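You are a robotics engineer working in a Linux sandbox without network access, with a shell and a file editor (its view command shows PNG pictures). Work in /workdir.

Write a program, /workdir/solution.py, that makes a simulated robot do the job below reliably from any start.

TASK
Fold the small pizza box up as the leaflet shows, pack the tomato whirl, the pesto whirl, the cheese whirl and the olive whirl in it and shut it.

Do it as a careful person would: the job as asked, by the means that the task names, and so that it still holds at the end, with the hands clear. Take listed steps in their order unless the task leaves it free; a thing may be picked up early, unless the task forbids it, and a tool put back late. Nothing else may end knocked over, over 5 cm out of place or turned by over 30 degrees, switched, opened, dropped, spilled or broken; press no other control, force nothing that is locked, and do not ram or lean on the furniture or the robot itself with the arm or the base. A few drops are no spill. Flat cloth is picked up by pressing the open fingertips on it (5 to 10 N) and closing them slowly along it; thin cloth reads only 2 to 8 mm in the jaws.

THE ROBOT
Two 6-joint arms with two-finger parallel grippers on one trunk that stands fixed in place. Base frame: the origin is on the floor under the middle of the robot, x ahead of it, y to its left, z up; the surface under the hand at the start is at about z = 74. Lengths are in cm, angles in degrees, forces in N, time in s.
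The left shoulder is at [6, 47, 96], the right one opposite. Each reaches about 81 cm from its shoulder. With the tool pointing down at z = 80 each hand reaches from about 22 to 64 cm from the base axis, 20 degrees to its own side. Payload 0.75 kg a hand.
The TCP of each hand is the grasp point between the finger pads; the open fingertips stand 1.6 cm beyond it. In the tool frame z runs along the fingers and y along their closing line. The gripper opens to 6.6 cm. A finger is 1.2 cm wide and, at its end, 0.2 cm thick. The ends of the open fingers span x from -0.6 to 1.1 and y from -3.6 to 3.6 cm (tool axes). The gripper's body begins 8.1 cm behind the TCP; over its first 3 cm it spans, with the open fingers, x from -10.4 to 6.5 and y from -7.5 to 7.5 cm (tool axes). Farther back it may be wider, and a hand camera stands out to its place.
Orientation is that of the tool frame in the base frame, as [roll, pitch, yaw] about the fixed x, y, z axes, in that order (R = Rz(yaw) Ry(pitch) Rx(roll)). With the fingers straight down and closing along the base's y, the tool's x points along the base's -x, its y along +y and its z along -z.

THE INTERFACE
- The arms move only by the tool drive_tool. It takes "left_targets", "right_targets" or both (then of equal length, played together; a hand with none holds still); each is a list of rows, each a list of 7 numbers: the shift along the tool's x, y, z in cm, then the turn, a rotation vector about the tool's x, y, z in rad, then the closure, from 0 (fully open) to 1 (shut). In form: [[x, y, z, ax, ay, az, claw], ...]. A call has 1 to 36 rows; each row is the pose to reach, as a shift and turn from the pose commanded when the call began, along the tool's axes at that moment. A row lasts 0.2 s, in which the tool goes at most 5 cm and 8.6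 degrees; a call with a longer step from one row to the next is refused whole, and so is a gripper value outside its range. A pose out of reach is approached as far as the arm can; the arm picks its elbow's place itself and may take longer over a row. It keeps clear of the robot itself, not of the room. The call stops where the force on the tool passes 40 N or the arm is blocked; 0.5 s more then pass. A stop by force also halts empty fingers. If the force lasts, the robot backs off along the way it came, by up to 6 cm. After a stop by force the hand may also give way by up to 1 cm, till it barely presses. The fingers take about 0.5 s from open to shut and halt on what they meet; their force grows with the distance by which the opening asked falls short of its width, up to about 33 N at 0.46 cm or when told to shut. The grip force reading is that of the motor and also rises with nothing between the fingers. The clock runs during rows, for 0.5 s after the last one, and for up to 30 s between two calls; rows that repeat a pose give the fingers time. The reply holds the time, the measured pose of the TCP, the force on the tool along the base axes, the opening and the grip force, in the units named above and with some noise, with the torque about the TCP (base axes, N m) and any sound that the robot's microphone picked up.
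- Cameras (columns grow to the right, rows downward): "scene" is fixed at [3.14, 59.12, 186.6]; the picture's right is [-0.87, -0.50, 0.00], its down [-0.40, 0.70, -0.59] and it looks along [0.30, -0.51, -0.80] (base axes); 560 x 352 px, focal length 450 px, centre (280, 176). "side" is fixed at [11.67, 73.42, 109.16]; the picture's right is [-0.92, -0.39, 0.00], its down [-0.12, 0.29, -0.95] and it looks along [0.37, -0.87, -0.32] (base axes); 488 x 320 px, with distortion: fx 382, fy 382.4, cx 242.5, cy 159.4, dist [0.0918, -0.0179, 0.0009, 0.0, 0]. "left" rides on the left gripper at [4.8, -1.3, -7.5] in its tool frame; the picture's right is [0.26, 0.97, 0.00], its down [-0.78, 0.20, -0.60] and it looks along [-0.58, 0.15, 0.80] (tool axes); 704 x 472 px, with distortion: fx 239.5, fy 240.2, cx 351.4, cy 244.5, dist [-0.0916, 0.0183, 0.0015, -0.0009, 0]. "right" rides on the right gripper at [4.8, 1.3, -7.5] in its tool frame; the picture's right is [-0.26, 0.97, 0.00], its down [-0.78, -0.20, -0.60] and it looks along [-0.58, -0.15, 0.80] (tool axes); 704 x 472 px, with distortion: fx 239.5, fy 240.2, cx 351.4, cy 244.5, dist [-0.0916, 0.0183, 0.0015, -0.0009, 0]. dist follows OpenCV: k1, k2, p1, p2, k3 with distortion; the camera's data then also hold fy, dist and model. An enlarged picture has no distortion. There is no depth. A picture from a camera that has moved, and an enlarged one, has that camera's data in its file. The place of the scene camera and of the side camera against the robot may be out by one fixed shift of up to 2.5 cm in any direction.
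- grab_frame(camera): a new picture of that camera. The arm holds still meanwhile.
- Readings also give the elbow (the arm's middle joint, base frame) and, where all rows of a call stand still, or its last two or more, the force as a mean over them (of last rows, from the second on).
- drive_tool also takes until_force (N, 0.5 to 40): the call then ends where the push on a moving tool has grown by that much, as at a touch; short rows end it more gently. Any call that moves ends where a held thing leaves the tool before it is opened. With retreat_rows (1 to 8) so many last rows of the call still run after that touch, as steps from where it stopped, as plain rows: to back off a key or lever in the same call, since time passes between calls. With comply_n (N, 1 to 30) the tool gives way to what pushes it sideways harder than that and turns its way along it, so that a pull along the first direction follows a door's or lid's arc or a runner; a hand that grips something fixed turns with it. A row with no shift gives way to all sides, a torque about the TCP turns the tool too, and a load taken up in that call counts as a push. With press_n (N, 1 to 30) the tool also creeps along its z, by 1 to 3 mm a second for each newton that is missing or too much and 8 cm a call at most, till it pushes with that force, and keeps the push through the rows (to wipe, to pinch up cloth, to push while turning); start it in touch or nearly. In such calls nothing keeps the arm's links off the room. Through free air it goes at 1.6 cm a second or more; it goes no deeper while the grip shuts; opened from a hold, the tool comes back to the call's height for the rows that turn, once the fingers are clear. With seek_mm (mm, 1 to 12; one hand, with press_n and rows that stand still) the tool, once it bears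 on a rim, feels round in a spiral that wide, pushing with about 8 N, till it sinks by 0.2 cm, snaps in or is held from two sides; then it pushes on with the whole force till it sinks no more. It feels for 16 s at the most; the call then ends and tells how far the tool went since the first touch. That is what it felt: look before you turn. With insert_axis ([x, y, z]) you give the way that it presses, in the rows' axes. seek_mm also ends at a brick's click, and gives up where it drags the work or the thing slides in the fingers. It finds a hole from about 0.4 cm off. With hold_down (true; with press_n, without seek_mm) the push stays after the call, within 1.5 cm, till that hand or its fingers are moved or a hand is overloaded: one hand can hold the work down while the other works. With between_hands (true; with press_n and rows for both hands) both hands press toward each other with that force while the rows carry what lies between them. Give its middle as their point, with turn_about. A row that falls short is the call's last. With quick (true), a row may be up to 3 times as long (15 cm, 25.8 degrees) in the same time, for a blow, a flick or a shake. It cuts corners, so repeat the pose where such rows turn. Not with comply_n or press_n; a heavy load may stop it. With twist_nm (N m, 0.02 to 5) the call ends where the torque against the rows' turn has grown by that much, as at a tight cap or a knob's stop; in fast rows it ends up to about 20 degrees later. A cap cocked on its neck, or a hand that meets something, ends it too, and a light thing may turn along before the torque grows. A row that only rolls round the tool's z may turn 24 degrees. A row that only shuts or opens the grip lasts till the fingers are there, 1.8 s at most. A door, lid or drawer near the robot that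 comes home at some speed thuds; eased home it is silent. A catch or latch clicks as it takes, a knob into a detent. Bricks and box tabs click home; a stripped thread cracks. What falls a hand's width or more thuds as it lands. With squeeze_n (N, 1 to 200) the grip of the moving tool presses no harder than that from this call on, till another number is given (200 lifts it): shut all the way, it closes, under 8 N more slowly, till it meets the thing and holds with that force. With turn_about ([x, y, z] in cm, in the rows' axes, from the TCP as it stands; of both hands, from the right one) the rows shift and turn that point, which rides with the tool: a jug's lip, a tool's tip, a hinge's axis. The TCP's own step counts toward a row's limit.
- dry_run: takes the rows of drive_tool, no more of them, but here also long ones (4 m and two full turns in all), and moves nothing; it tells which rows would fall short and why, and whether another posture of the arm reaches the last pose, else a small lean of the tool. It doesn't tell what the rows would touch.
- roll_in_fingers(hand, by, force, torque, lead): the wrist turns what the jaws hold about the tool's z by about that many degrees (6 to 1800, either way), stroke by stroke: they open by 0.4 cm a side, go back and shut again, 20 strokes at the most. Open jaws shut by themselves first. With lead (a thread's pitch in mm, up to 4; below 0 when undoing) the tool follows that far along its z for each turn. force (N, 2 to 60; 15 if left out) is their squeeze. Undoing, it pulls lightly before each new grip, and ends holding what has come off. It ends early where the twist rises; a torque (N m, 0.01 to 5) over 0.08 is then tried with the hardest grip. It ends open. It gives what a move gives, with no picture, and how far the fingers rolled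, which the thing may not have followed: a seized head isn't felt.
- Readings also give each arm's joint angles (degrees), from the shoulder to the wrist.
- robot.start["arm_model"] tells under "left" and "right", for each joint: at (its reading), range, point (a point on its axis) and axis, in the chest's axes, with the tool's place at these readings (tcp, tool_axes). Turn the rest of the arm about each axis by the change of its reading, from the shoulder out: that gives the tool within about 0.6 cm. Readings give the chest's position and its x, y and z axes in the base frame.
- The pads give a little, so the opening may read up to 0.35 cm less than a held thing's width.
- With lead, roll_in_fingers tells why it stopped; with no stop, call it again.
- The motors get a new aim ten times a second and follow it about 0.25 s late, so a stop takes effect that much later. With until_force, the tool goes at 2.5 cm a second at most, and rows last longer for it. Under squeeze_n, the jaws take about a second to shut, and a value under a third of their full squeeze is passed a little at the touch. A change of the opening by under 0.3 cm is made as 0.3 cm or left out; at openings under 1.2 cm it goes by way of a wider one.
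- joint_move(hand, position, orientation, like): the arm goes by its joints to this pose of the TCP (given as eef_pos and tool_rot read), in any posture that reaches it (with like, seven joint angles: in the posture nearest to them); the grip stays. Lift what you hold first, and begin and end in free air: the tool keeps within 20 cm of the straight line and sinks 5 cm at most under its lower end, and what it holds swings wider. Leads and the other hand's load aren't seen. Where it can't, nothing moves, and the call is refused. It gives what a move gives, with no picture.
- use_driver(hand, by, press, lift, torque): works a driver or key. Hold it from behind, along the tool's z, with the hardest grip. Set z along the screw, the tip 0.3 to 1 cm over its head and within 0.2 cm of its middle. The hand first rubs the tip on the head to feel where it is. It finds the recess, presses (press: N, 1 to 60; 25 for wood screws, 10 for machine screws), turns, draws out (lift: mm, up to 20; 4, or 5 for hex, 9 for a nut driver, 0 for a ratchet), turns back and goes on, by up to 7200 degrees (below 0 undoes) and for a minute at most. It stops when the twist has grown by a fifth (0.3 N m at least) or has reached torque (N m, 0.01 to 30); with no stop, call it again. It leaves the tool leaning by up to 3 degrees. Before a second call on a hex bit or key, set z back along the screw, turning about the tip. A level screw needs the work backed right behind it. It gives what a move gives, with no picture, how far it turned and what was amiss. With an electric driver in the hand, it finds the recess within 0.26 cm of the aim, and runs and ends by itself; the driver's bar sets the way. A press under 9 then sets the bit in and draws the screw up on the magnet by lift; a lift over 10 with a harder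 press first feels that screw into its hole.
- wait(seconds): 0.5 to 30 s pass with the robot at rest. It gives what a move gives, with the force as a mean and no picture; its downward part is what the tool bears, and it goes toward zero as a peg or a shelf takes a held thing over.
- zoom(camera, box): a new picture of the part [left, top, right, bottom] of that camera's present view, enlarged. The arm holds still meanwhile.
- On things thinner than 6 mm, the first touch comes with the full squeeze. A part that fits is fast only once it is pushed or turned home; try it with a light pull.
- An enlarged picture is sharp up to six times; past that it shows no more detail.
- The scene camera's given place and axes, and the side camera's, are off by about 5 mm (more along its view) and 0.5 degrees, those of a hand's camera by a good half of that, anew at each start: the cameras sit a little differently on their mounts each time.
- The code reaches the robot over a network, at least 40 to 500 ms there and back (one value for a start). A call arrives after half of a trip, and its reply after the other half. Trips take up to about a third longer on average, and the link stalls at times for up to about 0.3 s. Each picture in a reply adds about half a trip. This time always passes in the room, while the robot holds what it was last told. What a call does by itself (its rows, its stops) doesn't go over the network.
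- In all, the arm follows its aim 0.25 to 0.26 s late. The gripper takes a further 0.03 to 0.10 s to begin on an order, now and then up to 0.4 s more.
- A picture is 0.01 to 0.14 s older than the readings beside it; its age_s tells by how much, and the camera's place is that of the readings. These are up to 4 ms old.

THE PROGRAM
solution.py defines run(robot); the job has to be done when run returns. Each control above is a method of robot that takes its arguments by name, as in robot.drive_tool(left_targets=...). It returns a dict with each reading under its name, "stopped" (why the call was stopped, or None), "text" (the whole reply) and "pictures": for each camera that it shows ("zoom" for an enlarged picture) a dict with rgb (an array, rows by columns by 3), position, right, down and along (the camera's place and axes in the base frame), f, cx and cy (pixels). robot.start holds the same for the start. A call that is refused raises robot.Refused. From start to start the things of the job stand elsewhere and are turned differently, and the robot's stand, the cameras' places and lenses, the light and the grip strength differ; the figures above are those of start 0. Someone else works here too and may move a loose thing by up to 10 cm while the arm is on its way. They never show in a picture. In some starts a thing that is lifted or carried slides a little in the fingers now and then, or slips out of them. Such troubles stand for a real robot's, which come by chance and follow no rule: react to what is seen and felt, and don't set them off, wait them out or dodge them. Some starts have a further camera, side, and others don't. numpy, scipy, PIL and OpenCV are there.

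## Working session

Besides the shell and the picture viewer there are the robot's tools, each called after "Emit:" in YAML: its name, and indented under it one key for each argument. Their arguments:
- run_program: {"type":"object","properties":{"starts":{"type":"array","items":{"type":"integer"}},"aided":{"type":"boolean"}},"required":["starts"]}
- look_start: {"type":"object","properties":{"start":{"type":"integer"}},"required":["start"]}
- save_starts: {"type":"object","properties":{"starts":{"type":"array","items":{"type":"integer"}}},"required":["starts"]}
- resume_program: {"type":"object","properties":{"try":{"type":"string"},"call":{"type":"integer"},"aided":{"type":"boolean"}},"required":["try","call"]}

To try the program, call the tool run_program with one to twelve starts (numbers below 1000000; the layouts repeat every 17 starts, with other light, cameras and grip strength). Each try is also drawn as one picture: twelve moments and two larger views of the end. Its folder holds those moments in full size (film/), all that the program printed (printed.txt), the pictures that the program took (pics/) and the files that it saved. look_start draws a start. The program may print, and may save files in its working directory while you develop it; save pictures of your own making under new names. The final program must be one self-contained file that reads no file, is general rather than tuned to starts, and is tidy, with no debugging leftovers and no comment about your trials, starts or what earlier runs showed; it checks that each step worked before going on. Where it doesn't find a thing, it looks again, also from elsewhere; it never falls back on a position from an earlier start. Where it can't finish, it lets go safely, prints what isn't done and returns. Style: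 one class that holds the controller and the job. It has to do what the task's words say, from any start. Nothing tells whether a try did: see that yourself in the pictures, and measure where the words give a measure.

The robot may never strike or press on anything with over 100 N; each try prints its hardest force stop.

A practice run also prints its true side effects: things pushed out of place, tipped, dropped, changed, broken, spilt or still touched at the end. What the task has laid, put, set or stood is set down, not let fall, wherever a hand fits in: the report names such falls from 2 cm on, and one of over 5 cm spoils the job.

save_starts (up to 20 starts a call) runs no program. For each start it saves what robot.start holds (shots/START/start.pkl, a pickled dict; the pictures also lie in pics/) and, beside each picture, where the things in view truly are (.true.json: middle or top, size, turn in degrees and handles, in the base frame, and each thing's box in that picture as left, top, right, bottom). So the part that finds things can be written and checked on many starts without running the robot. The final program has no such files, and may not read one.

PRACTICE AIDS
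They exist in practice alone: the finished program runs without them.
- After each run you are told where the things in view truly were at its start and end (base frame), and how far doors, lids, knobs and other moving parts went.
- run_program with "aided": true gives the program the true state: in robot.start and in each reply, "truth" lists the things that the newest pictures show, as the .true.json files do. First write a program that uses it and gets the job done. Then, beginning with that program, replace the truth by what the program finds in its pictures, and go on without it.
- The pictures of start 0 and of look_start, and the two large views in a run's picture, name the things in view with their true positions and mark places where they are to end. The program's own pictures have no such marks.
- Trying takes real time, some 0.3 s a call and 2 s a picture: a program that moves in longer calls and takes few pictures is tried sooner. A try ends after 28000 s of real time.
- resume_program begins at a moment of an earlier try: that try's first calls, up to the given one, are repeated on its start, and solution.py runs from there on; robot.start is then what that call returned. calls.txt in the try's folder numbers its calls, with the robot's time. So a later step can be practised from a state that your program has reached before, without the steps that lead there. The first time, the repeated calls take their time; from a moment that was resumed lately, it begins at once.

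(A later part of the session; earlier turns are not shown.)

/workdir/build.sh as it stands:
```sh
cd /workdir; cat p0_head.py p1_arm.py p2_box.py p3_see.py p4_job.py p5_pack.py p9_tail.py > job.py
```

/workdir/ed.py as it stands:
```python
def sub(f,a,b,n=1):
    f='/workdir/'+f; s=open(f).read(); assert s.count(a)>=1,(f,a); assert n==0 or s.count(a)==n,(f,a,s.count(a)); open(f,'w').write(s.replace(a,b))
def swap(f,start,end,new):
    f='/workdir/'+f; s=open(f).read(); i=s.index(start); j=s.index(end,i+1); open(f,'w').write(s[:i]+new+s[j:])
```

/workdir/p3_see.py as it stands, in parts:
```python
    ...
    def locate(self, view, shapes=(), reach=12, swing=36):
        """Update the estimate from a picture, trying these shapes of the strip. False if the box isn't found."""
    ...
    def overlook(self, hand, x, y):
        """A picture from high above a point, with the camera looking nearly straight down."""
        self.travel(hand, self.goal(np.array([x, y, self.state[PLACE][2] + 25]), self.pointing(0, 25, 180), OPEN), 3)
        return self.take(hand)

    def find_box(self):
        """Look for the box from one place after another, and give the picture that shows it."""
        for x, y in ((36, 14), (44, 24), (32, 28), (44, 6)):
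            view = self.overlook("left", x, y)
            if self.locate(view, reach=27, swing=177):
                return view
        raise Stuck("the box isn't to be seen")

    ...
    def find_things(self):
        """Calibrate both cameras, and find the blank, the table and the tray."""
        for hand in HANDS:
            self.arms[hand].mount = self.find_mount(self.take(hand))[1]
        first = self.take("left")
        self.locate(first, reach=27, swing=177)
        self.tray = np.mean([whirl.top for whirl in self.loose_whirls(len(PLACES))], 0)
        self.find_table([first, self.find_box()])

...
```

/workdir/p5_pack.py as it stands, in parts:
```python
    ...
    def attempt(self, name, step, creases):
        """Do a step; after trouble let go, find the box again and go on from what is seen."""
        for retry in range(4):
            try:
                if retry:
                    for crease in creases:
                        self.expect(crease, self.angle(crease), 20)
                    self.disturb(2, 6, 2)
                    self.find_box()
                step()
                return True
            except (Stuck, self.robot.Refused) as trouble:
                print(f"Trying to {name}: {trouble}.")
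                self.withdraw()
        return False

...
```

```bash
cd /workdir && ./lg 070 | sed -n '/^ 536 /,/^ 571 /p'; sed -n '546,556p' runs/070_start7/calls.txt | tr '\n' ';'; echo; sed -n '546,556p' runs/071_start7/calls.txt| tr '\n' ';'; ls runs/071_start7/film; cat runs/071_start7/printed.txt | head
```

```text
 536 look r ok 72/153  box 34.9,5.1,180 e(0.2,0.3,-0) 
 536 whirls tom 0.87 [0.1 0.1]
 539 whirls che 1.02 [0.1 0. ] | pes 1.00 [0.2 0.2] | oli 0.92 [0.  0.1]
 541 whirls pes 1.00 [0.1 0. ] | che 0.78 [ 0.1 -0.3] | oli 0.76 [-0.1 -0.1]
   543 pick r at -2.4,49.1,1.0 e 0.1,0.0,-0.0 w6.4/6.6 g0 F2,-0,6 | 
   544 pick r at -2.4,49.1,0.9 e 0.2,-0.0,-0.1 w5.0/0.0 g3 F1,-1,3 | 
   545 pick r at -2.7,49.0,8.2 e -0.1,-0.1,0.1 w5.0/0.0 g2 F-1,1,-10 | 
   546 put r at -15.0,7.9,9.1 e 0.0,-0.1,0.6 w5.0/0.0 g3 F-18,-20,-1 | 
   547 put r at -4.0,2.4,7.3 e -0.1,-0.1,-0.2 w5.0/0.0 g2 F15,23,-4 | 
 548 look r ok 30/81  box 35.0,5.1,180 e(0.3,0.3,-0) 
   550 put r at -3.8,2.4,1.1 e 0.1,-0.1,0.2 w5.0/0.0 g3 F0,1,4 | 
   551 put r at -3.7,2.5,12.1 e 0.2,-0.0,0.1 w6.4/6.6 g0 F-1,-2,-6 | @=34.8,4.8,180
 553 look r ok 72/151  box 35.0,5.1,180 e(0.2,0.3,-0) 
 553 whirls tom 0.83 [-0.2  0. ] | pes 0.80 [-0.2  0.2]
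 556 whirls che 1.00 [0.1 0. ] | oli 0.94 [-0.   0.1]
 558 whirls che 1.03 [0. 0.] | oli 0.83 [-0.3  0.3]
   560 pick r at -9.6,39.4,1.1 e 0.0,0.2,0.1 w6.4/6.6 g0 F-1,-0,5 | 
   561 pick r at -9.5,39.4,0.8 e 0.1,0.2,-0.2 w5.1/0.0 g4 F4,2,4 | 
   562 pick r at -9.7,39.3,8.1 e -0.0,0.1,0.0 w5.1/0.0 g4 F-0,0,-8 | 
   563 put r at -15.1,8.0,8.8 e -0.1,-0.0,0.3 w5.1/0.0 g3 F-17,-18,-1 | 
   564 put r at 2.2,-3.8,7.8 e -0.1,-0.1,0.3 w5.1/0.0 g3 F-9,-23,-0 | 
 565 look r ok 41/95  box 35.0,5.0,180 e(0.2,0.2,-0) 
   568 put r at 2.2,-3.6,1.0 e -0.1,0.1,0.1 w5.1/0.0 g3 F1,4,4 | 
   569 put r at 2.3,-3.7,11.7 e -0.0,0.0,-0.3 w6.4/6.6 g0 F-1,-1,-6 | @=34.7,4.8,180
 571 look r ok 72/152  box 34.9,5.0,180 e(0.2,0.2,-0) 
546 1208.2 s drive_tool;547 1210.0 s drive_tool;548 1210.3 s grab_frame;549 1211.8 s drive_tool;550 1214.2 s drive_tool;551 1217.8 s drive_tool;552 1219.2 s drive_tool;553 1219.5 s grab_frame;554 1221.0 s drive_tool;555 1225.4 s drive_tool;556 1225.7 s grab_frame;
546 1208.2 s drive_tool;547 1210.0 s drive_tool;548 1210.3 s grab_frame;549 1211.8 s drive_tool;550 1214.2 s drive_tool;551 1217.6 s drive_tool;552 1219.0 s drive_tool;553 1219.3 s grab_frame;554 1220.8 s drive_tool;555 1225.2 s drive_tool;556 1225.5 s grab_frame;00_708s.png
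01_751s.png
02_839s.png
03_889s.png
04_935s.png
05_1038s.png
06_1096s.png
07_1218s.png
08_1282s.png
09_1351s.png
10_1499s.png
11_1518s.png
```

```bash
cd /workdir
python3 - <<'E'
from ed import *
sub('p3_see.py','''    def find_box(self):
        """Look for the box from one place after another, and give the picture that shows it."""
        for x, y in ((36, 14), (44, 24), (32, 28), (44, 6)):
            view = self.overlook("left", x, y)
            if self.locate(view, reach=27, swing=177):''','''    def find_box(self, swing):
        """Look for the box from one place after another, and give the picture that shows it."""
        for x, y in ((36, 14), (44, 24), (32, 28), (44, 6)):
            view = self.overlook("left", x, y)
            if self.locate(view, reach=27, swing=swing):''')
sub('p3_see.py','self.find_box()])','self.find_box(177)])')
sub('p5_pack.py','self.find_box()','self.find_box(48)')
E
cat > sm <<'E'
#!/bin/sh
# summary of the logs of these runs
for n in "$@"; do for d in /workdir/runs/$n*/; do echo $d; grep -E '^==|^Trying|FAIL|STOP|Error|^Not|bring|near edge' $d/log.txt | cut -c1-${W:-170}; done; done
E
chmod +x sm; ./go 0 99
```

```text
(no output)
```

Emit:
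run_program:
  starts: [9,1,6,15]
  aided: true

```text
start 9: the program ran to its end; ended at 1846 s after 903 calls; force stops 3, the hardest at 40 N; side effects: none; picture: runs/072_start9/film.png
truly, at the start (base frame, cm): small pizza box middle [44.3, 6.6, 74.1], turned -179.0 degrees; tomato whirl middle [32.5, -37.8, 75.5], turned -96.0 degrees; small pizza box inside top [44.3, 6.4, 74.3], turned -179.0 degrees; pesto whirl middle [31.6, -46.3, 75.5], turned -26.0 degrees; cheese whirl middle [41.1, -38.7, 75.5], turned 44.0 degrees; olive whirl middle [40.2, -47.2, 75.5], turned 114.0 degrees; small pizza box right back ear middle [33.8, -4.8, 74.1], turned to 0.0 degrees (shut 90.0, open 0.0); small pizza box right side middle [33.5, 6.4, 74.1], turned to -0.0 degrees (shut 90.0, open 0.0); small pizza box right lid wing middle [35.0, -15.9, 74.1], turned to 0.0 degrees (shut 90.0, open 0.0); small pizza box back wall middle [44.5, -4.6, 74.1], turned to -0.0 degrees (shut 90.0, open 0.0); small baking tray middle [36.3, -42.5, 74.5], turned -96.0 degrees; small pizza box right front ear middle [33.3, 17.6, 74.1], turned to -0.0 degrees (shut 90.0, open 0.0); small pizza box lid middle [44.7, -15.3, 74.1], turned to 0.0 degrees (shut 90.0, open 0.0); small pizza box front wall middle [44.0, 17.8, 74.1], turned to -0.0 degrees (shut 90.0, open 0.0); small pizza box left back ear middle [55.2, -4.4, 74.1], turned to 0.0 degrees (shut 90.0, open 0.0); small pizza box wall top middle [44.0, 20.7, 74.1], turned to -0.0 degrees (shut 90.0, open 0.0)
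truly, at the end (base frame, cm): small pizza box middle [35.4, 5.0, 74.1], turned 180.0 degrees; tomato whirl middle [33.5, 2.7, 75.4], turned -99.0 degrees; small pizza box inside top [35.4, 4.8, 74.3], turned 180.0 degrees; pesto whirl middle [39.8, 2.1, 75.4], turned -33.0 degrees; cheese whirl middle [33.3, 8.6, 75.4], turned 45.0 degrees; olive whirl middle [40.1, 9.5, 75.4], turned 113.0 degrees; small pizza box wall top middle [35.5, 13.3, 79.3], turned to 85.3 degrees (shut 90.0, open 0.0); small baking tray middle [36.3, -42.5, 74.5], turned -96.0 degrees; small pizza box front wall middle [35.5, 13.7, 76.7], turned to 89.5 degrees (shut 90.0, open 0.0); small pizza box inner wall middle [35.5, 13.0, 76.8], turned to 93.8 degrees (shut 90.0, open 0.0); small pizza box right front ear middle [30.2, 13.3, 76.7], turned to 89.6 degrees (shut 90.0, open 0.0); small pizza box left front ear middle [40.7, 13.3, 76.7], turned to 89.6 degrees (shut 90.0, open 0.0); small pizza box lid flap middle [35.5, 12.5, 76.7], turned to 86.2 degrees (shut 90.0, open 0.0); small pizza box back wall middle [35.4, -3.8, 76.7], turned to 88.0 degrees (shut 90.0, open 0.0); small pizza box right back ear middle [30.1, -3.2, 76.7], turned to 92.7 degrees (shut 90.0, open 0.0); small pizza box left back ear middle [40.7, -3.2, 76.7], turned to 92.6 degrees (shut 90.0, open 0.0)
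truly, parts that move: small pizza box right back ear turns from 90 (shut) to 0 (open) degrees: 0 at the start, -7.7 to 172 on the way, 92.7 at the end; small pizza box right side turns from 90 (shut) to 0 (open) degrees: -0 at the start, -0 to 139.1 on the way, 90 at the end; small pizza box right lid wing turns from 90 (shut) to 0 (open) degrees: 0 at the start, 0 to 172 on the way, 91 at the end; small pizza box back wall turns from 90 (shut) to 0 (open) degrees: -0 at the start, -1 to 90.6 on the way, 88 at the end; small pizza box right front ear turns from 90 (shut) to 0 (open) degrees: -0 at the start, -7.7 to 149.5 on the way, 89.6 at the end; small pizza box lid turns from 90 (shut) to 0 (open) degrees: 0 at the start, -1.3 to 93.6 on the way, 93.6 at the end; small pizza box front wall turns from 90 (shut) to 0 (open) degrees: -0 at the start, -0.1 to 90.6 on the way, 89.5 at the end; small pizza box left back ear turns from 90 (shut) to 0 (open) degrees: 0 at the start, -3.8 to 172 on the way, 92.6 at the end

start 1: the program ran to its end; ended at 1037 s after 460 calls; force stops 5, the hardest at 51 N; side effects: none; picture: runs/072_start1/film.png
truly, at the start (base frame, cm): small pizza box middle [41.1, 13.0, 74.1], turned 175.0 degrees; tomato whirl middle [48.4, -27.9, 75.5], turned -99.0 degrees; small pizza box inside top [41.0, 12.9, 74.3], turned 175.0 degrees; pesto whirl middle [47.1, -36.4, 75.5], turned -29.0 degrees; cheese whirl middle [56.9, -29.2, 75.5], turned 41.0 degrees; olive whirl middle [55.6, -37.7, 75.5], turned 111.0 degrees; small pizza box right back ear middle [29.5, 2.7, 74.1], turned to 0.0 degrees (shut 90.0, open 0.0); small pizza box lid flap middle [38.5, -19.0, 74.1], turned to 0.0 degrees (shut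 90.0, open 0.0); small pizza box right lid wing middle [29.6, -8.4, 74.1], turned to 0.0 degrees (shut 90.0, open 0.0); small pizza box back wall middle [40.2, 1.9, 74.1], turned to -0.0 degrees (shut 90.0, open 0.0); small pizza box lid middle [39.3, -8.8, 74.1], turned to 0.0 degrees (shut 90.0, open 0.0); small pizza box right side middle [30.4, 13.9, 74.1], turned to -0.0 degrees (shut 90.0, open 0.0); small baking tray middle [52.0, -32.8, 74.5], turned -99.0 degrees; small pizza box left back ear middle [50.8, 1.1, 74.1], turned to 0.0 degrees (shut 90.0, open 0.0); small pizza box left lid wing middle [49.0, -9.9, 74.1], turned to 0.0 degrees (shut 90.0, open 0.0); small pizza box right front ear middle [31.3, 25.1, 74.1], turned to -0.0 degrees (shut 90.0, open 0.0)
truly, at the end (base frame, cm): small pizza box middle [35.6, 23.1, 74.1], turned 178.0 degrees; tomato whirl middle [48.4, -27.9, 75.5], turned -99.0 degrees; small pizza box inside top [35.6, 22.9, 74.3], turned 178.0 degrees; pesto whirl middle [47.1, -36.4, 75.5], turned -29.0 degrees; cheese whirl middle [56.9, -29.2, 75.5], turned 41.0 degrees; olive whirl middle [55.6, -37.7, 75.5], turned 111.0 degrees; small pizza box inner wall middle [36.0, 32.9, 79.6], turned to 75.4 degrees (shut 90.0, open 0.0); small pizza box wall top middle [36.1, 35.2, 78.3], turned to 34.4 degrees (shut 90.0, open 0.0); small pizza box right front ear middle [30.1, 31.9, 77.3], turned to 84.5 degrees (shut 90.0, open 0.0); small pizza box front wall middle [36.0, 33.5, 76.1], turned to 48.1 degrees (shut 90.0, open 0.0); small pizza box left front ear middle [41.7, 31.7, 77.2], turned to 78.9 degrees (shut 90.0, open 0.0); small pizza box right side middle [26.9, 23.4, 76.7], turned to 77.3 degrees (shut 90.0,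 open 0.0); small pizza box left side middle [44.2, 22.7, 76.7], turned to 80.1 degrees (shut 90.0, open 0.0); small pizza box right back ear middle [29.3, 14.7, 77.3], turned to 83.8 degrees (shut 90.0, open 0.0); small pizza box left back ear middle [41.2, 13.4, 77.1], turned to 67.0 degrees (shut 90.0, open 0.0); small pizza box lid flap middle [34.3, -9.0, 75.1], turned to 0.4 degrees (shut 90.0, open 0.0)
truly, parts that move: small pizza box right back ear turns from 90 (shut) to 0 (open) degrees: 0 at the start, -8 to 152.4 on the way, 83.8 at the end; small pizza box lid flap turns from 90 (shut) to 0 (open) degrees: 0 at the start, 0 to 0.4 on the way, 0.4 at the end; small pizza box right lid wing turns from 90 (shut) to 0 (open) degrees: 0 at the start, 0 to 0.5 on the way, 0.5 at the end; small pizza box back wall turns from 90 (shut) to 0 (open) degrees: -0 at the start, -0.7 to 17.1 on the way, 1.2 at the end; small pizza box lid turns from 90 (shut) to 0 (open) degrees: 0 at the start, -0.2 to 1.6 on the way, 1.5 at the end; small pizza box right side turns from 90 (shut) to 0 (open) degrees: -0 at the start, -0 to 139 on the way, 77.3 at the end; small pizza box left back ear turns from 90 (shut) to 0 (open) degrees: 0 at the start, -9.3 to 153.1 on the way, 67 at the end; small pizza box left lid wing turns from 90 (shut) to 0 (open) degrees: 0 at the start, 0 to 1.4 on the way, 1.4 at the end

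start 6: the program ran to its end; ended at 1663 s after 953 calls; force stops 9, the hardest at 40 N; side effects: wj whirl0 was dropped, not set down; tomato whirl was let fall 6 cm into its place; picture: runs/072_start6/film.png
truly, at the start (base frame, cm): small pizza box middle [41.1, 9.7, 74.1], turned 151.0 degrees; tomato whirl middle [28.7, -32.3, 75.5], turned -98.0 degrees; small pizza box inside top [41.1, 9.5, 74.3], turned 151.0 degrees; pesto whirl middle [27.5, -40.8, 75.5], turned -28.0 degrees; cheese whirl middle [37.2, -33.5, 75.5], turned 42.0 degrees; olive whirl middle [36.0, -42.0, 75.5], turned 112.0 degrees; small baking tray middle [32.4, -37.2, 74.5], turned -98.0 degrees; small pizza box back wall middle [35.7, -0.1, 74.1], turned to -0.0 degrees (shut 90.0, open 0.0); small pizza box right back ear middle [26.4, 5.1, 74.1], turned to 0.0 degrees (shut 90.0, open 0.0); small pizza box right lid wing middle [21.9, -5.1, 74.1], turned to 0.0 degrees (shut 90.0, open 0.0); small pizza box lid middle [30.5, -9.5, 74.1], turned to 0.0 degrees (shut 90.0, open 0.0); small pizza box left lid wing middle [38.8, -14.5, 74.1], turned to 0.0 degrees (shut 90.0, open 0.0); small pizza box left back ear middle [45.1, -5.3, 74.1], turned to 0.0 degrees (shut 90.0, open 0.0); small pizza box right side middle [31.8, 14.9, 74.1], turned to -0.0 degrees (shut 90.0, open 0.0); small pizza box lid flap middle [25.5, -18.4, 74.1], turned to 0.0 degrees (shut 90.0, open 0.0); small pizza box left side middle [50.5, 4.5, 74.1], turned to -0.0 degrees (shut 90.0, open 0.0)
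truly, at the end (base frame, cm): small pizza box middle [25.9, 35.6, 74.1], turned -179.0 degrees; tomato whirl middle [33.6, 3.3, 75.1], turned -87.0 degrees; small pizza box inside top [25.9, 35.4, 74.3], turned -179.0 degrees; pesto whirl middle [27.5, -40.8, 75.5], turned -28.0 degrees; cheese whirl middle [37.2, -33.5, 75.5], turned 42.0 degrees; olive whirl middle [36.0, -42.0, 75.5], turned 112.0 degrees; small pizza box left side middle [34.1, 35.8, 76.7], turned to 90.3 degrees (shut 90.0, open 0.0); small pizza box wall top middle [25.8, 44.0, 79.3], turned to 86.3 degrees (shut 90.0, open 0.0); small pizza box left front ear middle [31.0, 44.1, 76.7], turned to 89.6 degrees (shut 90.0, open 0.0); small pizza box left back ear middle [31.4, 27.6, 76.7], turned to 93.3 degrees (shut 90.0, open 0.0); small pizza box inner wall middle [25.8, 43.6, 76.8], turned to 92.9 degrees (shut 90.0, open 0.0); small pizza box front wall middle [25.8, 44.3, 76.7], turned to 89.5 degrees (shut 90.0, open 0.0); small pizza box left lid wing middle [33.9, 16.6, 83.0], turned to 93.3 degrees (shut 90.0, open 0.0); small pizza box right front ear middle [20.5, 43.8, 76.7], turned to 89.6 degrees (shut 90.0, open 0.0); small pizza box back wall middle [26.2, 24.8, 75.5], turned to 31.1 degrees (shut 90.0, open 0.0); small pizza box right back ear middle [20.8, 27.4, 76.7], turned to 94.2 degrees (shut 90.0, open 0.0)
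truly, parts that move: small pizza box back wall turns from 90 (shut) to 0 (open) degrees: -0 at the start, -0.5 to 90 on the way, 31.1 at the end; small pizza box right back ear turns from 90 (shut) to 0 (open) degrees: 0 at the start, -9.3 to 172 on the way, 94.2 at the end; small pizza box right lid wing turns from 90 (shut) to 0 (open) degrees: 0 at the start, 0 to 168.2 on the way, 87.3 at the end; small pizza box lid turns from 90 (shut) to 0 (open) degrees: 0 at the start, -0.1 to 11 on the way, 1.4 at the end; small pizza box left lid wing turns from 90 (shut) to 0 (open) degrees: 0 at the start, 0 to 172 on the way, 93.3 at the end; small pizza box left back ear turns from 90 (shut) to 0 (open) degrees: 0 at the start, -27.7 to 172 on the way, 93.3 at the end; small pizza box right side turns from 90 (shut) to 0 (open) degrees: -0 at the start, -0 to 139.6 on the way, 90 at the end; small pizza box lid flap turns from 90 (shut) to 0 (open) degrees: 0 at the start, 0 to 125.9 on the way, 65.1 at the end

start 15: the program ran to its end; ended at 3973 s after 1749 calls; force stops 3, the hardest at 40 N; side effects: wj box is still touched; picture: runs/072_start15/film.png
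truly, at the start (base frame, cm): small pizza box middle [31.0, 19.3, 74.1], turned -108.0 degrees; tomato whirl middle [56.8, -17.4, 75.5], turned -50.0 degrees; small pizza box inside top [31.1, 19.3, 74.3], turned -108.0 degrees; pesto whirl middle [62.4, -23.9, 75.5], turned 20.0 degrees; cheese whirl middle [63.4, -11.8, 75.5], turned 90.0 degrees; olive whirl middle [68.9, -18.4, 75.5], turned 160.0 degrees; small pizza box right side middle [27.7, 9.1, 74.1], turned to -0.0 degrees (shut 90.0, open 0.0); small pizza box back wall middle [41.7, 15.9, 74.1], turned to -0.0 degrees (shut 90.0, open 0.0); small pizza box right back ear middle [38.3, 5.7, 74.1], turned to 0.0 degrees (shut 90.0, open 0.0); small pizza box front wall middle [20.3, 22.7, 74.1], turned to -0.0 degrees (shut 90.0, open 0.0); small pizza box right front ear middle [17.0, 12.6, 74.1], turned to -0.0 degrees (shut 90.0, open 0.0); small pizza box left side middle [34.3, 29.5, 74.1], turned to -0.0 degrees (shut 90.0, open 0.0); small pizza box left back ear middle [44.9, 26.1, 74.1], turned to 0.0 degrees (shut 90.0, open 0.0); small pizza box wall top middle [17.5, 23.6, 74.1], turned to -0.0 degrees (shut 90.0, open 0.0); small pizza box lid middle [51.8, 12.6, 74.1], turned to 0.0 degrees (shut 90.0, open 0.0); small pizza box right lid wing middle [49.2, 3.3, 74.1], turned to 0.0 degrees (shut 90.0, open 0.0)
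truly, at the end (base frame, cm): small pizza box middle [23.0, 8.6, 79.7], turned -165.0 degrees; tomato whirl middle [43.1, 0.5, 75.1], turned -168.0 degrees; small pizza box inside top [23.1, 8.4, 79.8], turned -165.0 degrees; pesto whirl middle [44.9, 7.5, 75.1], turned 81.0 degrees; cheese whirl middle [29.1, 4.1, 77.0], turned -46.0 degrees; olive whirl middle [41.4, 10.6, 76.5], turned -95.0 degrees; small pizza box lid flap middle [35.2, -17.4, 87.0], turned to 70.7 degrees (shut 90.0, open 0.0); small pizza box right lid wing middle [25.2, -12.0, 88.7], turned to 90.5 degrees (shut 90.0, open 0.0); small pizza box lid middle [30.5, -10.9, 82.8], turned to -2.0 degrees (shut 90.0, open 0.0); small pizza box wall top middle [24.3, 16.7, 85.0], turned to 83.5 degrees (shut 90.0, open 0.0); small pizza box left front ear middle [27.2, 17.9, 80.0], turned to 89.8 degrees (shut 90.0, open 0.0); small pizza box front wall middle [22.8, 17.1, 82.9], turned to 89.5 degrees (shut 90.0, open 0.0); small pizza box inner wall middle [23.0, 16.4, 82.9], turned to 95.6 degrees (shut 90.0, open 0.0); small pizza box left lid wing middle [38.1, -8.5, 79.8], turned to 71.2 degrees (shut 90.0, open 0.0); small pizza box right front ear middle [18.7, 15.6, 85.7], turned to 89.6 degrees (shut 90.0, open 0.0); small pizza box right back ear middle [21.6, -0.5, 83.7], turned to 93.6 degrees (shut 90.0, open 0.0)
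truly, parts that move: small pizza box right side turns from 90 (shut) to 0 (open) degrees: -0 at the start, -0 to 137.9 on the way, 91.2 at the end; small pizza box back wall turns from 90 (shut) to 0 (open) degrees: -0 at the start, -5.2 to 90.6 on the way, 32.1 at the end; small pizza box right back ear turns from 90 (shut) to 0 (open) degrees: 0 at the start, -5.6 to 172 on the way, 93.6 at the end; small pizza box front wall turns from 90 (shut) to 0 (open) degrees: -0 at the start, -0.1 to 90.6 on the way, 89.5 at the end; small pizza box right front ear turns from 90 (shut) to 0 (open) degrees: -0 at the start, -5.6 to 150.1 on the way, 89.6 at the end; small pizza box left side turns from 90 (shut) to 0 (open) degrees: -0 at the start, -0 to 139.9 on the way, 88.8 at the end; small pizza box left back ear turns from 90 (shut) to 0 (open) degrees: 0 at the start, -10 to 172 on the way, 84.5 at the end; small pizza box wall top turns from 90 (shut) to 0 (open) degrees: -0 at the start, -0.2 to 98 on the way, 83.5 at the end
```

```bash
cd /workdir; ./sm 072 073 074 075
```

```text
/workdir/runs/072_start1/
  table near edge at y=-10,5,20,35: [28.5, 28.5, 28.5, 29.0] left end 53 tray [ 50.55 -34.55  76.59]
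== 0 find the blank and the whirls: ok t=6 | @=41.1,13.0,175
  8 bring [ 41.7  14.2 177.1] -> [ 44.  20. 180.]
   22 prise l STOP at 10.8,-2.0,0.3 e 0.0,0.0,0.0 w6.6/6.6 g0 F3,-4,7 | 
   34 prise l STOP at 10.8,-2.1,0.4 e 0.0,0.0,0.0 w6.6/6.6 g0 F3,-4,7 | 
  52 bring [ 46.   20.2 179.2] -> [ 44.  17. 180.]
   64 prise l STOP at 10.6,-2.2,0.1 e 0.0,0.0,0.0 w6.6/6.6 g0 F0,-0,4 | @=43.0,15.2,180
  91 bring [ 46.   16.5 181.8] -> [ 44.  17. 180.]
Trying to fold up the sides: the right side doesn't stay up.
  119 bring [ 44.4  17.2 182.8] -> [ 44.  20. 180.]
   145 prise l STOP at 8.2,-1.9,2.2 e 0.0,0.0,0.0 w4.6/4.7 g0 F-1,-0,0 | rs=62 @=44.7,18.9,178
  171 bring [ 45.9  19.9 179.3] -> [ 40.  17. 180.]
  225 bring [ 37.2  16.6 183.4] -> [ 40.  17. 180.]
== 1 fold up the sides: ok t=558 | rbe=-1 rs=75 rfe=-1 ls=79 @=38.5,16.0,179
== 2 fold in the front ears: ok t=636 | rbe=-1 rs=76 rfe=84 fr=1 ls=78 lfe=81 @=38.9,16.5,180
  287 bring [ 39.2  17.1 179.4] -> [ 38.  14. 180.]
== 3 raise the front wall: ok t=722 | rbe=-1 rs=75 rfe=84 fr=43 to=5 ls=76 in=28 lfe=81 @=38.1,13.4,180
  326 bring [ 38.5  13.8 179.8] -> [ 38.  20. 180.]
== 4 fold in the back ears: ok t=816 | rbe=85 rs=76 lbe=84 rfe=83 fr=40 to=5 ls=77 in=28 lfe=81 @=38.0,20.0,180
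Trying to roll the front wall in: the front wall has sprung open.
 439 look l FAIL -6/97 [-11, -7, -6] box 36.9,21.9,182 e(1.3,-1.2,4) fr=91/52 to=85/34 in=95/75 rs=88/78 rfe=94/84 lfe=92/82 lbe=78/67
Trying to roll the front wall in: the box isn't where it was expected.
  444 bring [ 36.9  23.  178.1] -> [ 38.  17. 180.]
   449 pull l STOP at -0.3,-7.9,6.2 e 0.0,0.0,0.0 w3.5/3.5 g0 F1,-2,5 | rfe=87 fr=54 lfe=84
Trying to roll the front wall in: the left hand was stopped.
  453 bring [ 37.   23.2 178.4] -> [ 38.  17. 180.]
   458 pull l STOP at -0.2,-8.0,6.1 e 0.0,0.0,0.0 w3.5/3.5 g1 F0,-1,6 | rfe=86 lfe=82
Trying to roll the front wall in: the left hand was stopped.
== 5 roll the front wall in: FAILED t=1037 | rbe=84 ba=1 li=2 rs=77 lbe=67 lw=1 rfe=84 fr=48 to=34 ls=80 in=75 lfe=79 @=35.6,23.1,178
/workdir/runs/072_start15/
  table near edge at y=-10,5,20,35: [35.5, 20.5, 10.0, 10.5] left end 58 tray [ 61.6  -18.91  76.59]
== 0 find the blank and the whirls: ok t=11 | @=31.0,19.3,252
  10 bring [ 30.6  18.6 251.3] -> [ 39.  17. 180.]
  62 bring [ 38.2  16.2 238.7] -> [ 39.  17. 180.]
  116 bring [ 39.1  16.7 235. ] -> [ 39.  17. 180.]
  171 bring [ 37.8  18.2 231.8] -> [ 39.  17. 180.]
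  227 bring [ 38.1  18.3 228.5] -> [ 39.  17. 180.]
   282 prise l STOP at 8.6,-2.2,2.2 e 0.0,0.0,0.0 w4.5/4.6 g1 F-4,0,2 | rs=77
  283 bring [ 38.4  18.4 224.8] -> [ 39.  17. 180.]
  338 bring [ 38.4  18.5 219.7] -> [ 39.  17. 180.]
  395 bring [ 39.6  16.4 213.4] -> [ 39.  17. 180.]
  452 bring [ 39.6  16.4 209.6] -> [ 39.  17. 180.]
  511 bring [ 39.2  17.8 204.7] -> [ 39.  17. 180.]
  572 bring [ 39.1  17.8 197.1] -> [ 39.  17. 180.]
  626 bring [ 39.1  17.5 189.4] -> [ 39.  17. 180.]
  680 bring [ 39.1  17.  186.5] -> [ 39.  17. 180.]
Trying to fold up the sides: the right side doesn't stay up.
   733 let_go l STOP at 6.8,-2.1,1.9 e 0.0,0.0,0.0 w4.3/4.3 g0 F-13,10,3 | rs=88 @=40.2,17.1,184
  734 bring [ 38.4  16.9 184.7] -> [ 39.  17. 180.]
   757 let_go l STOP at 5.8,-1.8,2.0 e 0.0,0.0,0.0 w4.5/4.5 g1 F-13,10,5 | rs=100 rbe=0 rfe=0 @=39.4,17.2,180
== 1 fold up the sides: ok t=1643 | rs=77 ls=76 lbe=1 lfe=1 @=35.9,16.6,184
  835 bring [ 35.4  16.2 182.6] -> [ 39.  17. 180.]
== 2 fold in the front ears: ok t=1738 | rs=77 rfe=83 ls=76 lbe=1 lfe=82 @=39.0,17.6,181
  871 bring [ 38.8  17.7 181.2] -> [ 37.  15. 180.]
   896 raise_strip l STOP at 0.0,-17.2,0.8 e 0.0,0.0,0.0 w6.6/6.6 g0 F4,-4,4 | 
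 910 look l FAIL -0/34 [-22, -22, -22, -7, -7, 0] box 33.9,5.9,190 e(-2.6,-0.9,8) fr=47/16 to=14/3 in=21/10
Trying to raise the front wall: the box isn't where it was expected.
  915 bring [ 36.7   7.7 182.6] -> [ 37.  15. 180.]
== 3 raise the front wall: ok t=1916 | rs=77 fr=43 rfe=83 ls=74 lbe=1 to=4 lfe=82 in=11 @=36.2,14.0,179
  943 bring [ 36.3  14.2 179.4] -> [ 37.  19. 180.]
== 4 fold in the back ears: ok t=2011 | rs=78 rbe=83 fr=42 rfe=83 ls=76 lbe=84 to=4 lfe=82 in=11 @=36.2,18.7,179
== 5 roll the front wall in: ok t=2103 | rs=91 rbe=82 fr=90 rfe=90 ls=90 lbe=83 to=91 lfe=90 in=88 @=36.5,18.9,180
== 6 square the back ears: ok t=2156 | rs=91 rbe=95 fr=90 rfe=90 ls=90 lbe=96 to=91 lfe=90 in=88 @=36.8,24.6,176
  1044 bring [ 36.9  24.7 176.8] -> [ 46.  20. 156.]
  1128 bring [ 46.9  20.1 159.6] -> [ 46.  20. 156.]
  1138 bring [ 47.1  20.  159.6] -> [ 46.  20. 156.]
 1140 look l FAIL 19/120 [17, 19] box 47.2,19.5,160 e(0.1,-0.3,0) rw=2
Trying to fold the wings: the box isn't where it was expected.
  1143 bring [ 47.3  20.  159.7] -> [ 46.  20. 156.]
  1153 bring [ 47.3  19.9 159.8] -> [ 46.  20. 156.]
  1166 bring [ 47.4  19.9 160.1] -> [ 46.  20. 156.]
  1248 bring [ 47.2  19.7 159.8] -> [ 46.  20. 156.]
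Trying to fold the wings: the right wing doesn't stay up.
  1317 bring [ 47.1  19.7 158.2] -> [ 37.  14. 180.]
   1358 prise r STOP at -7.5,24.5,2.1 e 0.0,0.0,0.0 w5.1/5.2 g0 F0,0,4 | lw=29 @=35.7,14.2,175
   1386 bend r STOP at -4.3,25.4,-0.5 e 0.0,0.0,0.0 w3.0/2.9 g1 F-0,-2,1 | ba=-5 lw=58 @=27.1,11.3,167 tilt40
 1389 look r FAIL 5/70 [-20, 5] box 28.1,4.1,187 e(1.2,-8.5,5) lw=82/58
Trying to fold the wings: the box isn't where it was expected.
  1392 bring [ 27.5  12.4 182.4] -> [ 46.  20. 156.]
  1415 bring [ 46.5  19.5 155.7] -> [ 38.  13. 180.]
== 7 fold the wings: ok t=3202 | rs=91 rbe=94 fr=90 rfe=90 ls=91 lbe=95 to=86 rw=96 lw=58 lfe=90 in=93 @=37.5,12.5,179
  1428 bring [ 37.9  12.6 179.4] -> [ 31.  14. 204.]
== 8 fold the flap: ok t=3406 | rs=91 rbe=94 fr=90 rfe=90 ls=91 lbe=95 to=85 rw=96 lw=58 lfe=90 in=94 fl=76 @=30.5,14.1,203
  1501 bring [ 31.4  14.4 203. ] -> [ 37.   9. 180.]
== 9 raise the back wall: ok t=3495 | rs=91 ba=33 rbe=94 fr=90 rfe=90 ls=91 lbe=95 to=85 rw=90 lw=58 lfe=90 in=94 fl=71 @=36.8,8.4,180
  1536 bring [ 37.1   8.6 180.6] -> [ 38.   4. 180.]
 1582 look r FAIL -16/63 [-27, -16] box 50.6,12.3,161 e(22.9,-3.7,-25) lw=92/66
Trying to pack the whirls: the box isn't where it was expected.
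 1587 look l FAIL -4/153 [-15, -4] box 27.0,17.4,183 e(-0.7,1.4,-3) lw=92/66
  1589 bring [ 27.8  15.7 187.6] -> [ 38.   4. 180.]
 1634 look r FAIL -27/115 [-39, -27] box 26.6,13.1,184 e(-16.5,4.6,49) lw=92/66
Trying to pack the whirls: the box isn't where it was expected.
 1638 look l FAIL -13/72 [-13, -21] box 42.1,2.9,185 e(-1.0,-5.6,50) rw=98/90 lw=92/66
  1640 bring [ 43.4   8.5 135.2] -> [ 38.   4. 180.]
 1703 look r FAIL -14/50 [-33, -14] box 51.6,-7.3,174 e(25.8,-33.6,-5) to=91/84 lw=92/83
Trying to pack the whirls: the box isn't where it was expected.
 1708 look l FAIL -11/81 [-11, -12] box 40.6,3.1,176 e(14.7,-23.7,-3) to=91/84 lw=92/72
  1710 bring [ 26.2  26.3 179.9] -> [ 38.   4. 180.]
 1746 look r FAIL -8/39 [-16, -8] box 52.1,-4.5,190 e(20.0,-13.4,26) to=91/84 ba=25/36
Trying to pack the whirls: the box isn't where it was expected.
== 10 pack the whirls: FAILED t=3972 | rs=91 ba=32 rbe=94 fr=90 rfe=90 ls=89 lbe=84 to=84 li=-2 rw=90 lw=71 lfe=90 in=96 fl=71 @=23.0,8.6,195 tilt34
/workdir/runs/072_start6/
  table near edge at y=-10,5,20,35: [17.5, 17.5, 18.5, 19.0] left end 42 tray [ 32.91 -34.28  76.59]
== 0 find the blank and the whirls: ok t=5 | @=41.1,9.7,151
  8 bring [ 40.6   9.5 150.9] -> [ 40.  17. 180.]
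  56 bring [ 39.6  15.5 156.5] -> [ 40.  17. 180.]
  111 bring [ 40.1  16.7 157.7] -> [ 40.  17. 180.]
   165 prise l STOP at 10.7,-2.2,0.3 e 0.0,0.0,0.0 w6.6/6.6 g2 F3,-5,7 | 
  166 bring [ 40.2  16.6 160.3] -> [ 40.  17. 180.]
   219 prise l STOP at 10.7,-2.0,0.4 e 0.0,0.0,0.0 w6.6/6.6 g1 F2,-3,7 | 
  220 bring [ 40.1  16.7 163.2] -> [ 40.  17. 180.]
   272 prise l STOP at 10.7,-2.1,0.4 e 0.0,0.0,0.0 w6.6/6.6 g1 F1,-3,7 | 
   278 prise l STOP at 10.5,-1.9,0.3 e 0.0,0.0,0.0 w6.6/6.6 g1 F2,-2,6 | 
   285 prise l STOP at 10.5,-2.0,0.4 e 0.0,0.0,0.0 w6.6/6.6 g1 F2,-3,6 | 
   291 prise l STOP at 10.5,-2.0,0.3 e 0.0,0.0,0.0 w6.6/6.6 g1 F3,-5,6 | 
  292 bring [ 41.9  16.4 166. ] -> [ 40.  17. 180.]
   389 let_go l STOP at 5.9,-1.9,2.0 e 0.0,0.0,0.0 w4.4/4.5 g0 F-13,8,4 | rbe=0 rs=94 rfe=0 @=42.5,16.4,168
Trying to fold up the sides: the right side doesn't stay up.
  394 bring [ 42.4  15.7 168.2] -> [ 40.  17. 180.]
   471 let_go l STOP at -6.2,-2.3,1.7 e 0.0,0.0,0.0 w3.3/3.4 g0 F-0,2,6 | lbe=-4 ls=127 lfe=-4 @=37.2,16.4,181
== 1 fold up the sides: ok t=732 | lbe=-8 rs=78 ls=84 lfe=-8 @=36.6,16.1,181
  484 bring [ 35.7  15.6 181.3] -> [ 38.  16. 180.]
== 2 fold in the front ears: ok t=815 | lbe=-8 rs=77 ls=80 rfe=81 lfe=80 @=37.5,16.5,180
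   543 raise_strip l STOP at -0.3,-16.6,0.7 e 0.0,0.0,0.0 w6.6/6.6 g0 F6,-4,0 | 
 551 look l FAIL -0/104 [-18, -18, -17, 0, -2, -5] box 37.3,15.0,179 e(-0.6,4.8,-2) fr=38/19 to=17/2 in=25/15 lbe=-0/-8
Trying to raise the front wall: the box isn't where it was expected.
  556 bring [ 37.5  10.3 180.7] -> [ 37.  15. 180.]
Trying to raise the front wall: the right hand is held back.
== 3 raise the front wall: ok t=939 | lbe=-8 rs=76 ls=80 rfe=81 fr=42 to=3 in=16 lfe=80 @=37.8,14.6,181
  589 bring [ 37.4  14.3 180.7] -> [ 37.  19. 180.]
== 4 fold in the back ears: ok t=1017 | rbe=81 lbe=81 rs=79 ls=78 rfe=81 fr=40 to=3 in=15 lfe=79 @=36.5,19.3,180
== 5 roll the front wall in: ok t=1091 | rbe=75 lbe=80 rs=90 ls=91 rfe=90 fr=89 to=90 in=89 lfe=90 @=36.7,19.6,180
== 6 square the back ears: ok t=1132 | rbe=95 lbe=95 rs=90 ls=91 rfe=90 fr=89 to=90 in=89 lfe=90 @=36.9,25.0,181
  689 bring [ 36.7  24.7 179.8] -> [ 38.  15. 180.]
  753 bring [ 39.2  14.8 181.1] -> [ 36.  15. 180.]
== 7 fold the wings: ok t=1418 | rbe=95 rw=87 lw=94 lbe=94 rs=90 fl=1 ls=90 rfe=90 fr=89 to=88 in=91 lfe=90 @=35.2,15.6,179
== 8 fold the flap: ok t=1487 | rbe=95 rw=87 lw=93 lbe=94 rs=90 fl=65 ls=90 rfe=90 fr=89 to=88 in=91 lfe=90 @=35.2,16.5,179
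  863 bring [ 35.   16.2 179.1] -> [ 37.  13. 180.]
== 9 raise the back wall: ok t=1557 | ba=31 rbe=95 rw=90 li=1 lw=93 lbe=94 rs=90 fl=64 ls=90 rfe=90 fr=89 to=88 in=92 lfe=90 @=37.6,13.3,180
  898 bring [ 37.4  12.9 179.6] -> [ 35.   5. 180.]
 924 look r FAIL -13/42 [-36, -13] box 29.1,-5.5,174 e(2.9,-40.4,-8) fl=60/68
Trying to pack the whirls: the box isn't where it was expected.
 928 look l FAIL -8/32 [-19, -8] box 58.3,-3.0,162 e(32.4,-38.6,-19) 
 930 look l FAIL -8/26 [-23, -8] box 40.5,-21.7,181 e(14.6,-57.3,0) 
 932 look l FAIL -6/21 [-9, -6] box 27.7,-18.3,180 e(1.8,-53.9,-1) 
 934 look l FAIL -15/88 [-27, -15] box 29.7,34.6,156 e(3.8,-1.0,-25) 
Trying to pack the whirls: the box isn't to be seen.
 937 look l FAIL -8/32 [-13, -8] box 58.0,-1.2,153 e(32.1,-36.8,-28) 
 939 look l FAIL -11/37 [-24, -11] box 40.2,-21.3,180 e(14.3,-56.9,-1) 
 941 look l FAIL -1/4 [-9, -1] box 36.4,-22.0,184 e(10.5,-57.6,3) 
 943 look l FAIL -11/88 [-11, -14] box 27.9,1.8,185 e(2.0,-33.8,4) 
Trying to pack the whirls: the box isn't to be seen.
 946 look l FAIL -9/35 [-13, -9] box 57.9,-2.5,159 e(32.0,-38.1,-22) 
 948 look l FAIL -7/22 [-11, -7] box 32.0,-20.0,175 e(6.1,-55.6,-6) 
 950 look l FAIL -7/23 [-9, -7] box 28.0,-18.2,180 e(2.1,-53.8,-1) 
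 952 look l FAIL -14/89 [-14, -14] box 29.9,34.6,155 e(4.0,-1.0,-26) 
Trying to pack the whirls: the box isn't to be seen.
== 10 pack the whirls: FAILED t=1663 | ba=31 rbe=94 rw=87 li=1 lw=93 lbe=93 rs=90 fl=65 ls=90 rfe=90 fr=90 to=86 in=93 lfe=90 @=25.9,35.6,181
/workdir/runs/072_start9/
  table near edge at y=-10,5,20,35: [23.0, 23.0, 23.0, 23.5] left end 37 tray [ 36.57 -41.98  76.56]
== 0 find the blank and the whirls: ok t=6 | @=44.3,6.6,181
  8 bring [ 43.    6.2 180.9] -> [ 40.  17. 180.]
   32 prise l STOP at 10.1,-1.9,0.2 e 0.0,0.0,0.0 w6.6/6.2 g0 F5,-6,1 | @=41.5,16.5,181
   69 prise l STOP at 8.4,-1.9,2.2 e 0.0,0.0,0.0 w4.7/4.7 g1 F8,-5,3 | rs=83
  110 bring [ 42.8  15.7 179.9] -> [ 40.  17. 180.]
   194 prise l STOP at -8.3,-2.0,2.1 e 0.0,0.0,0.0 w4.7/4.7 g2 F-0,1,1 | rs=74 ls=67 @=35.7,17.0,186
   225 let_go l STOP at -5.4,-2.0,1.6 e 0.0,0.0,0.0 w3.5/4.5 g1 F4,-3,3 | lbe=-1 lfe=-1 ls=110 @=34.4,16.7,187
Trying to fold up the sides: the left side doesn't stay up.
  230 bring [ 33.2  15.8 186.9] -> [ 40.  17. 180.]
== 1 fold up the sides: ok t=544 | rs=79 lbe=-1 lfe=-1 ls=77 @=39.5,17.5,182
== 2 fold in the front ears: ok t=610 | rs=77 rfe=80 lbe=-1 lfe=80 ls=76 @=39.5,17.5,182
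  296 bring [ 38.9  17.3 182.6] -> [ 37.  15. 180.]
== 3 raise the front wall: ok t=672 | rs=77 rfe=80 fr=42 lbe=-1 to=4 in=15 lfe=80 ls=75 @=36.9,15.1,180
  327 bring [ 36.5  15.1 180.5] -> [ 37.  19. 180.]
== 4 fold in the back ears: ok t=756 | rbe=81 rs=78 rfe=80 fr=41 lbe=86 to=4 in=15 lfe=79 ls=75 @=36.6,18.9,179
== 5 roll the front wall in: ok t=835 | rbe=81 rs=91 rfe=90 fr=90 lbe=85 to=91 in=88 lfe=90 ls=90 @=36.9,18.9,179
== 6 square the back ears: ok t=877 | rbe=95 rs=91 rfe=90 fr=90 lbe=96 to=91 in=88 lfe=90 ls=90 @=37.8,23.4,177
  432 bring [ 37.4  23.6 178. ] -> [ 38.  14. 180.]
   491 bend r STOP at 4.9,24.0,0.9 e 0.0,0.0,0.0 w1.1/0.9 g20 F4,3,7 | rw=159
  495 bring [ 39.2  14.1 181.7] -> [ 38.  13. 180.]
Trying to fold the wings: the left wing doesn't stay up.
  613 bring [ 35.9  13.5 173.6] -> [ 38.  14. 180.]
== 7 fold the wings: ok t=1435 | rbe=94 rs=90 rw=92 rfe=90 fr=89 lbe=95 to=88 fl=1 in=91 lfe=90 ls=89 lw=91 @=37.6,14.0,179
   686 prise r STOP at -0.0,30.1,2.0 e 0.0,0.0,0.0 w5.0/5.2 g0 F-4,-6,8 | fl=28 @=37.6,15.7,179
 689 look r FAIL -0/49 [0, -9] box 36.8,16.3,181 e(-0.8,-0.5,2) fl=47/28
Trying to fold the flap: the box isn't where it was expected.
  692 bring [ 37.   16.3 179.6] -> [ 38.  14. 180.]
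== 8 fold the flap: ok t=1536 | rbe=94 rs=90 rw=92 rfe=90 fr=89 lbe=95 to=88 fl=66 in=92 lfe=90 ls=89 lw=91 @=38.6,14.7,179
  729 bring [ 38.5  14.9 179.5] -> [ 37.   9. 180.]
== 9 raise the back wall: ok t=1609 | rbe=94 rs=90 rw=90 ba=32 rfe=90 fr=89 lbe=95 to=87 fl=66 in=92 lfe=90 ls=89 lw=91 @=37.3,8.8,179
  764 bring [ 37.1   9.  179.9] -> [ 35.   5. 180.]
== 10 pack the whirls: ok t=1774 | rbe=94 rs=90 rw=91 ba=30 rfe=90 li=-1 fr=90 lbe=93 to=86 fl=66 in=93 lfe=90 ls=89 lw=91 @=35.5,4.9,180
== 11 shut the lid: ok t=1842 | rbe=93 rs=90 rw=91 ba=88 rfe=90 li=94 fr=90 lbe=93 to=85 fl=86 in=94 lfe=90 ls=90 lw=91 @=35.4,5.0,180
/workdir/runs/073*/
/workdir/runs/074*/
/workdir/runs/075*/grep: /workdir/runs/073*//log.txt: No such file or directory
grep: /workdir/runs/074*//log.txt: No such file or directory
grep: /workdir/runs/075*//log.txt: No such file or directory
```

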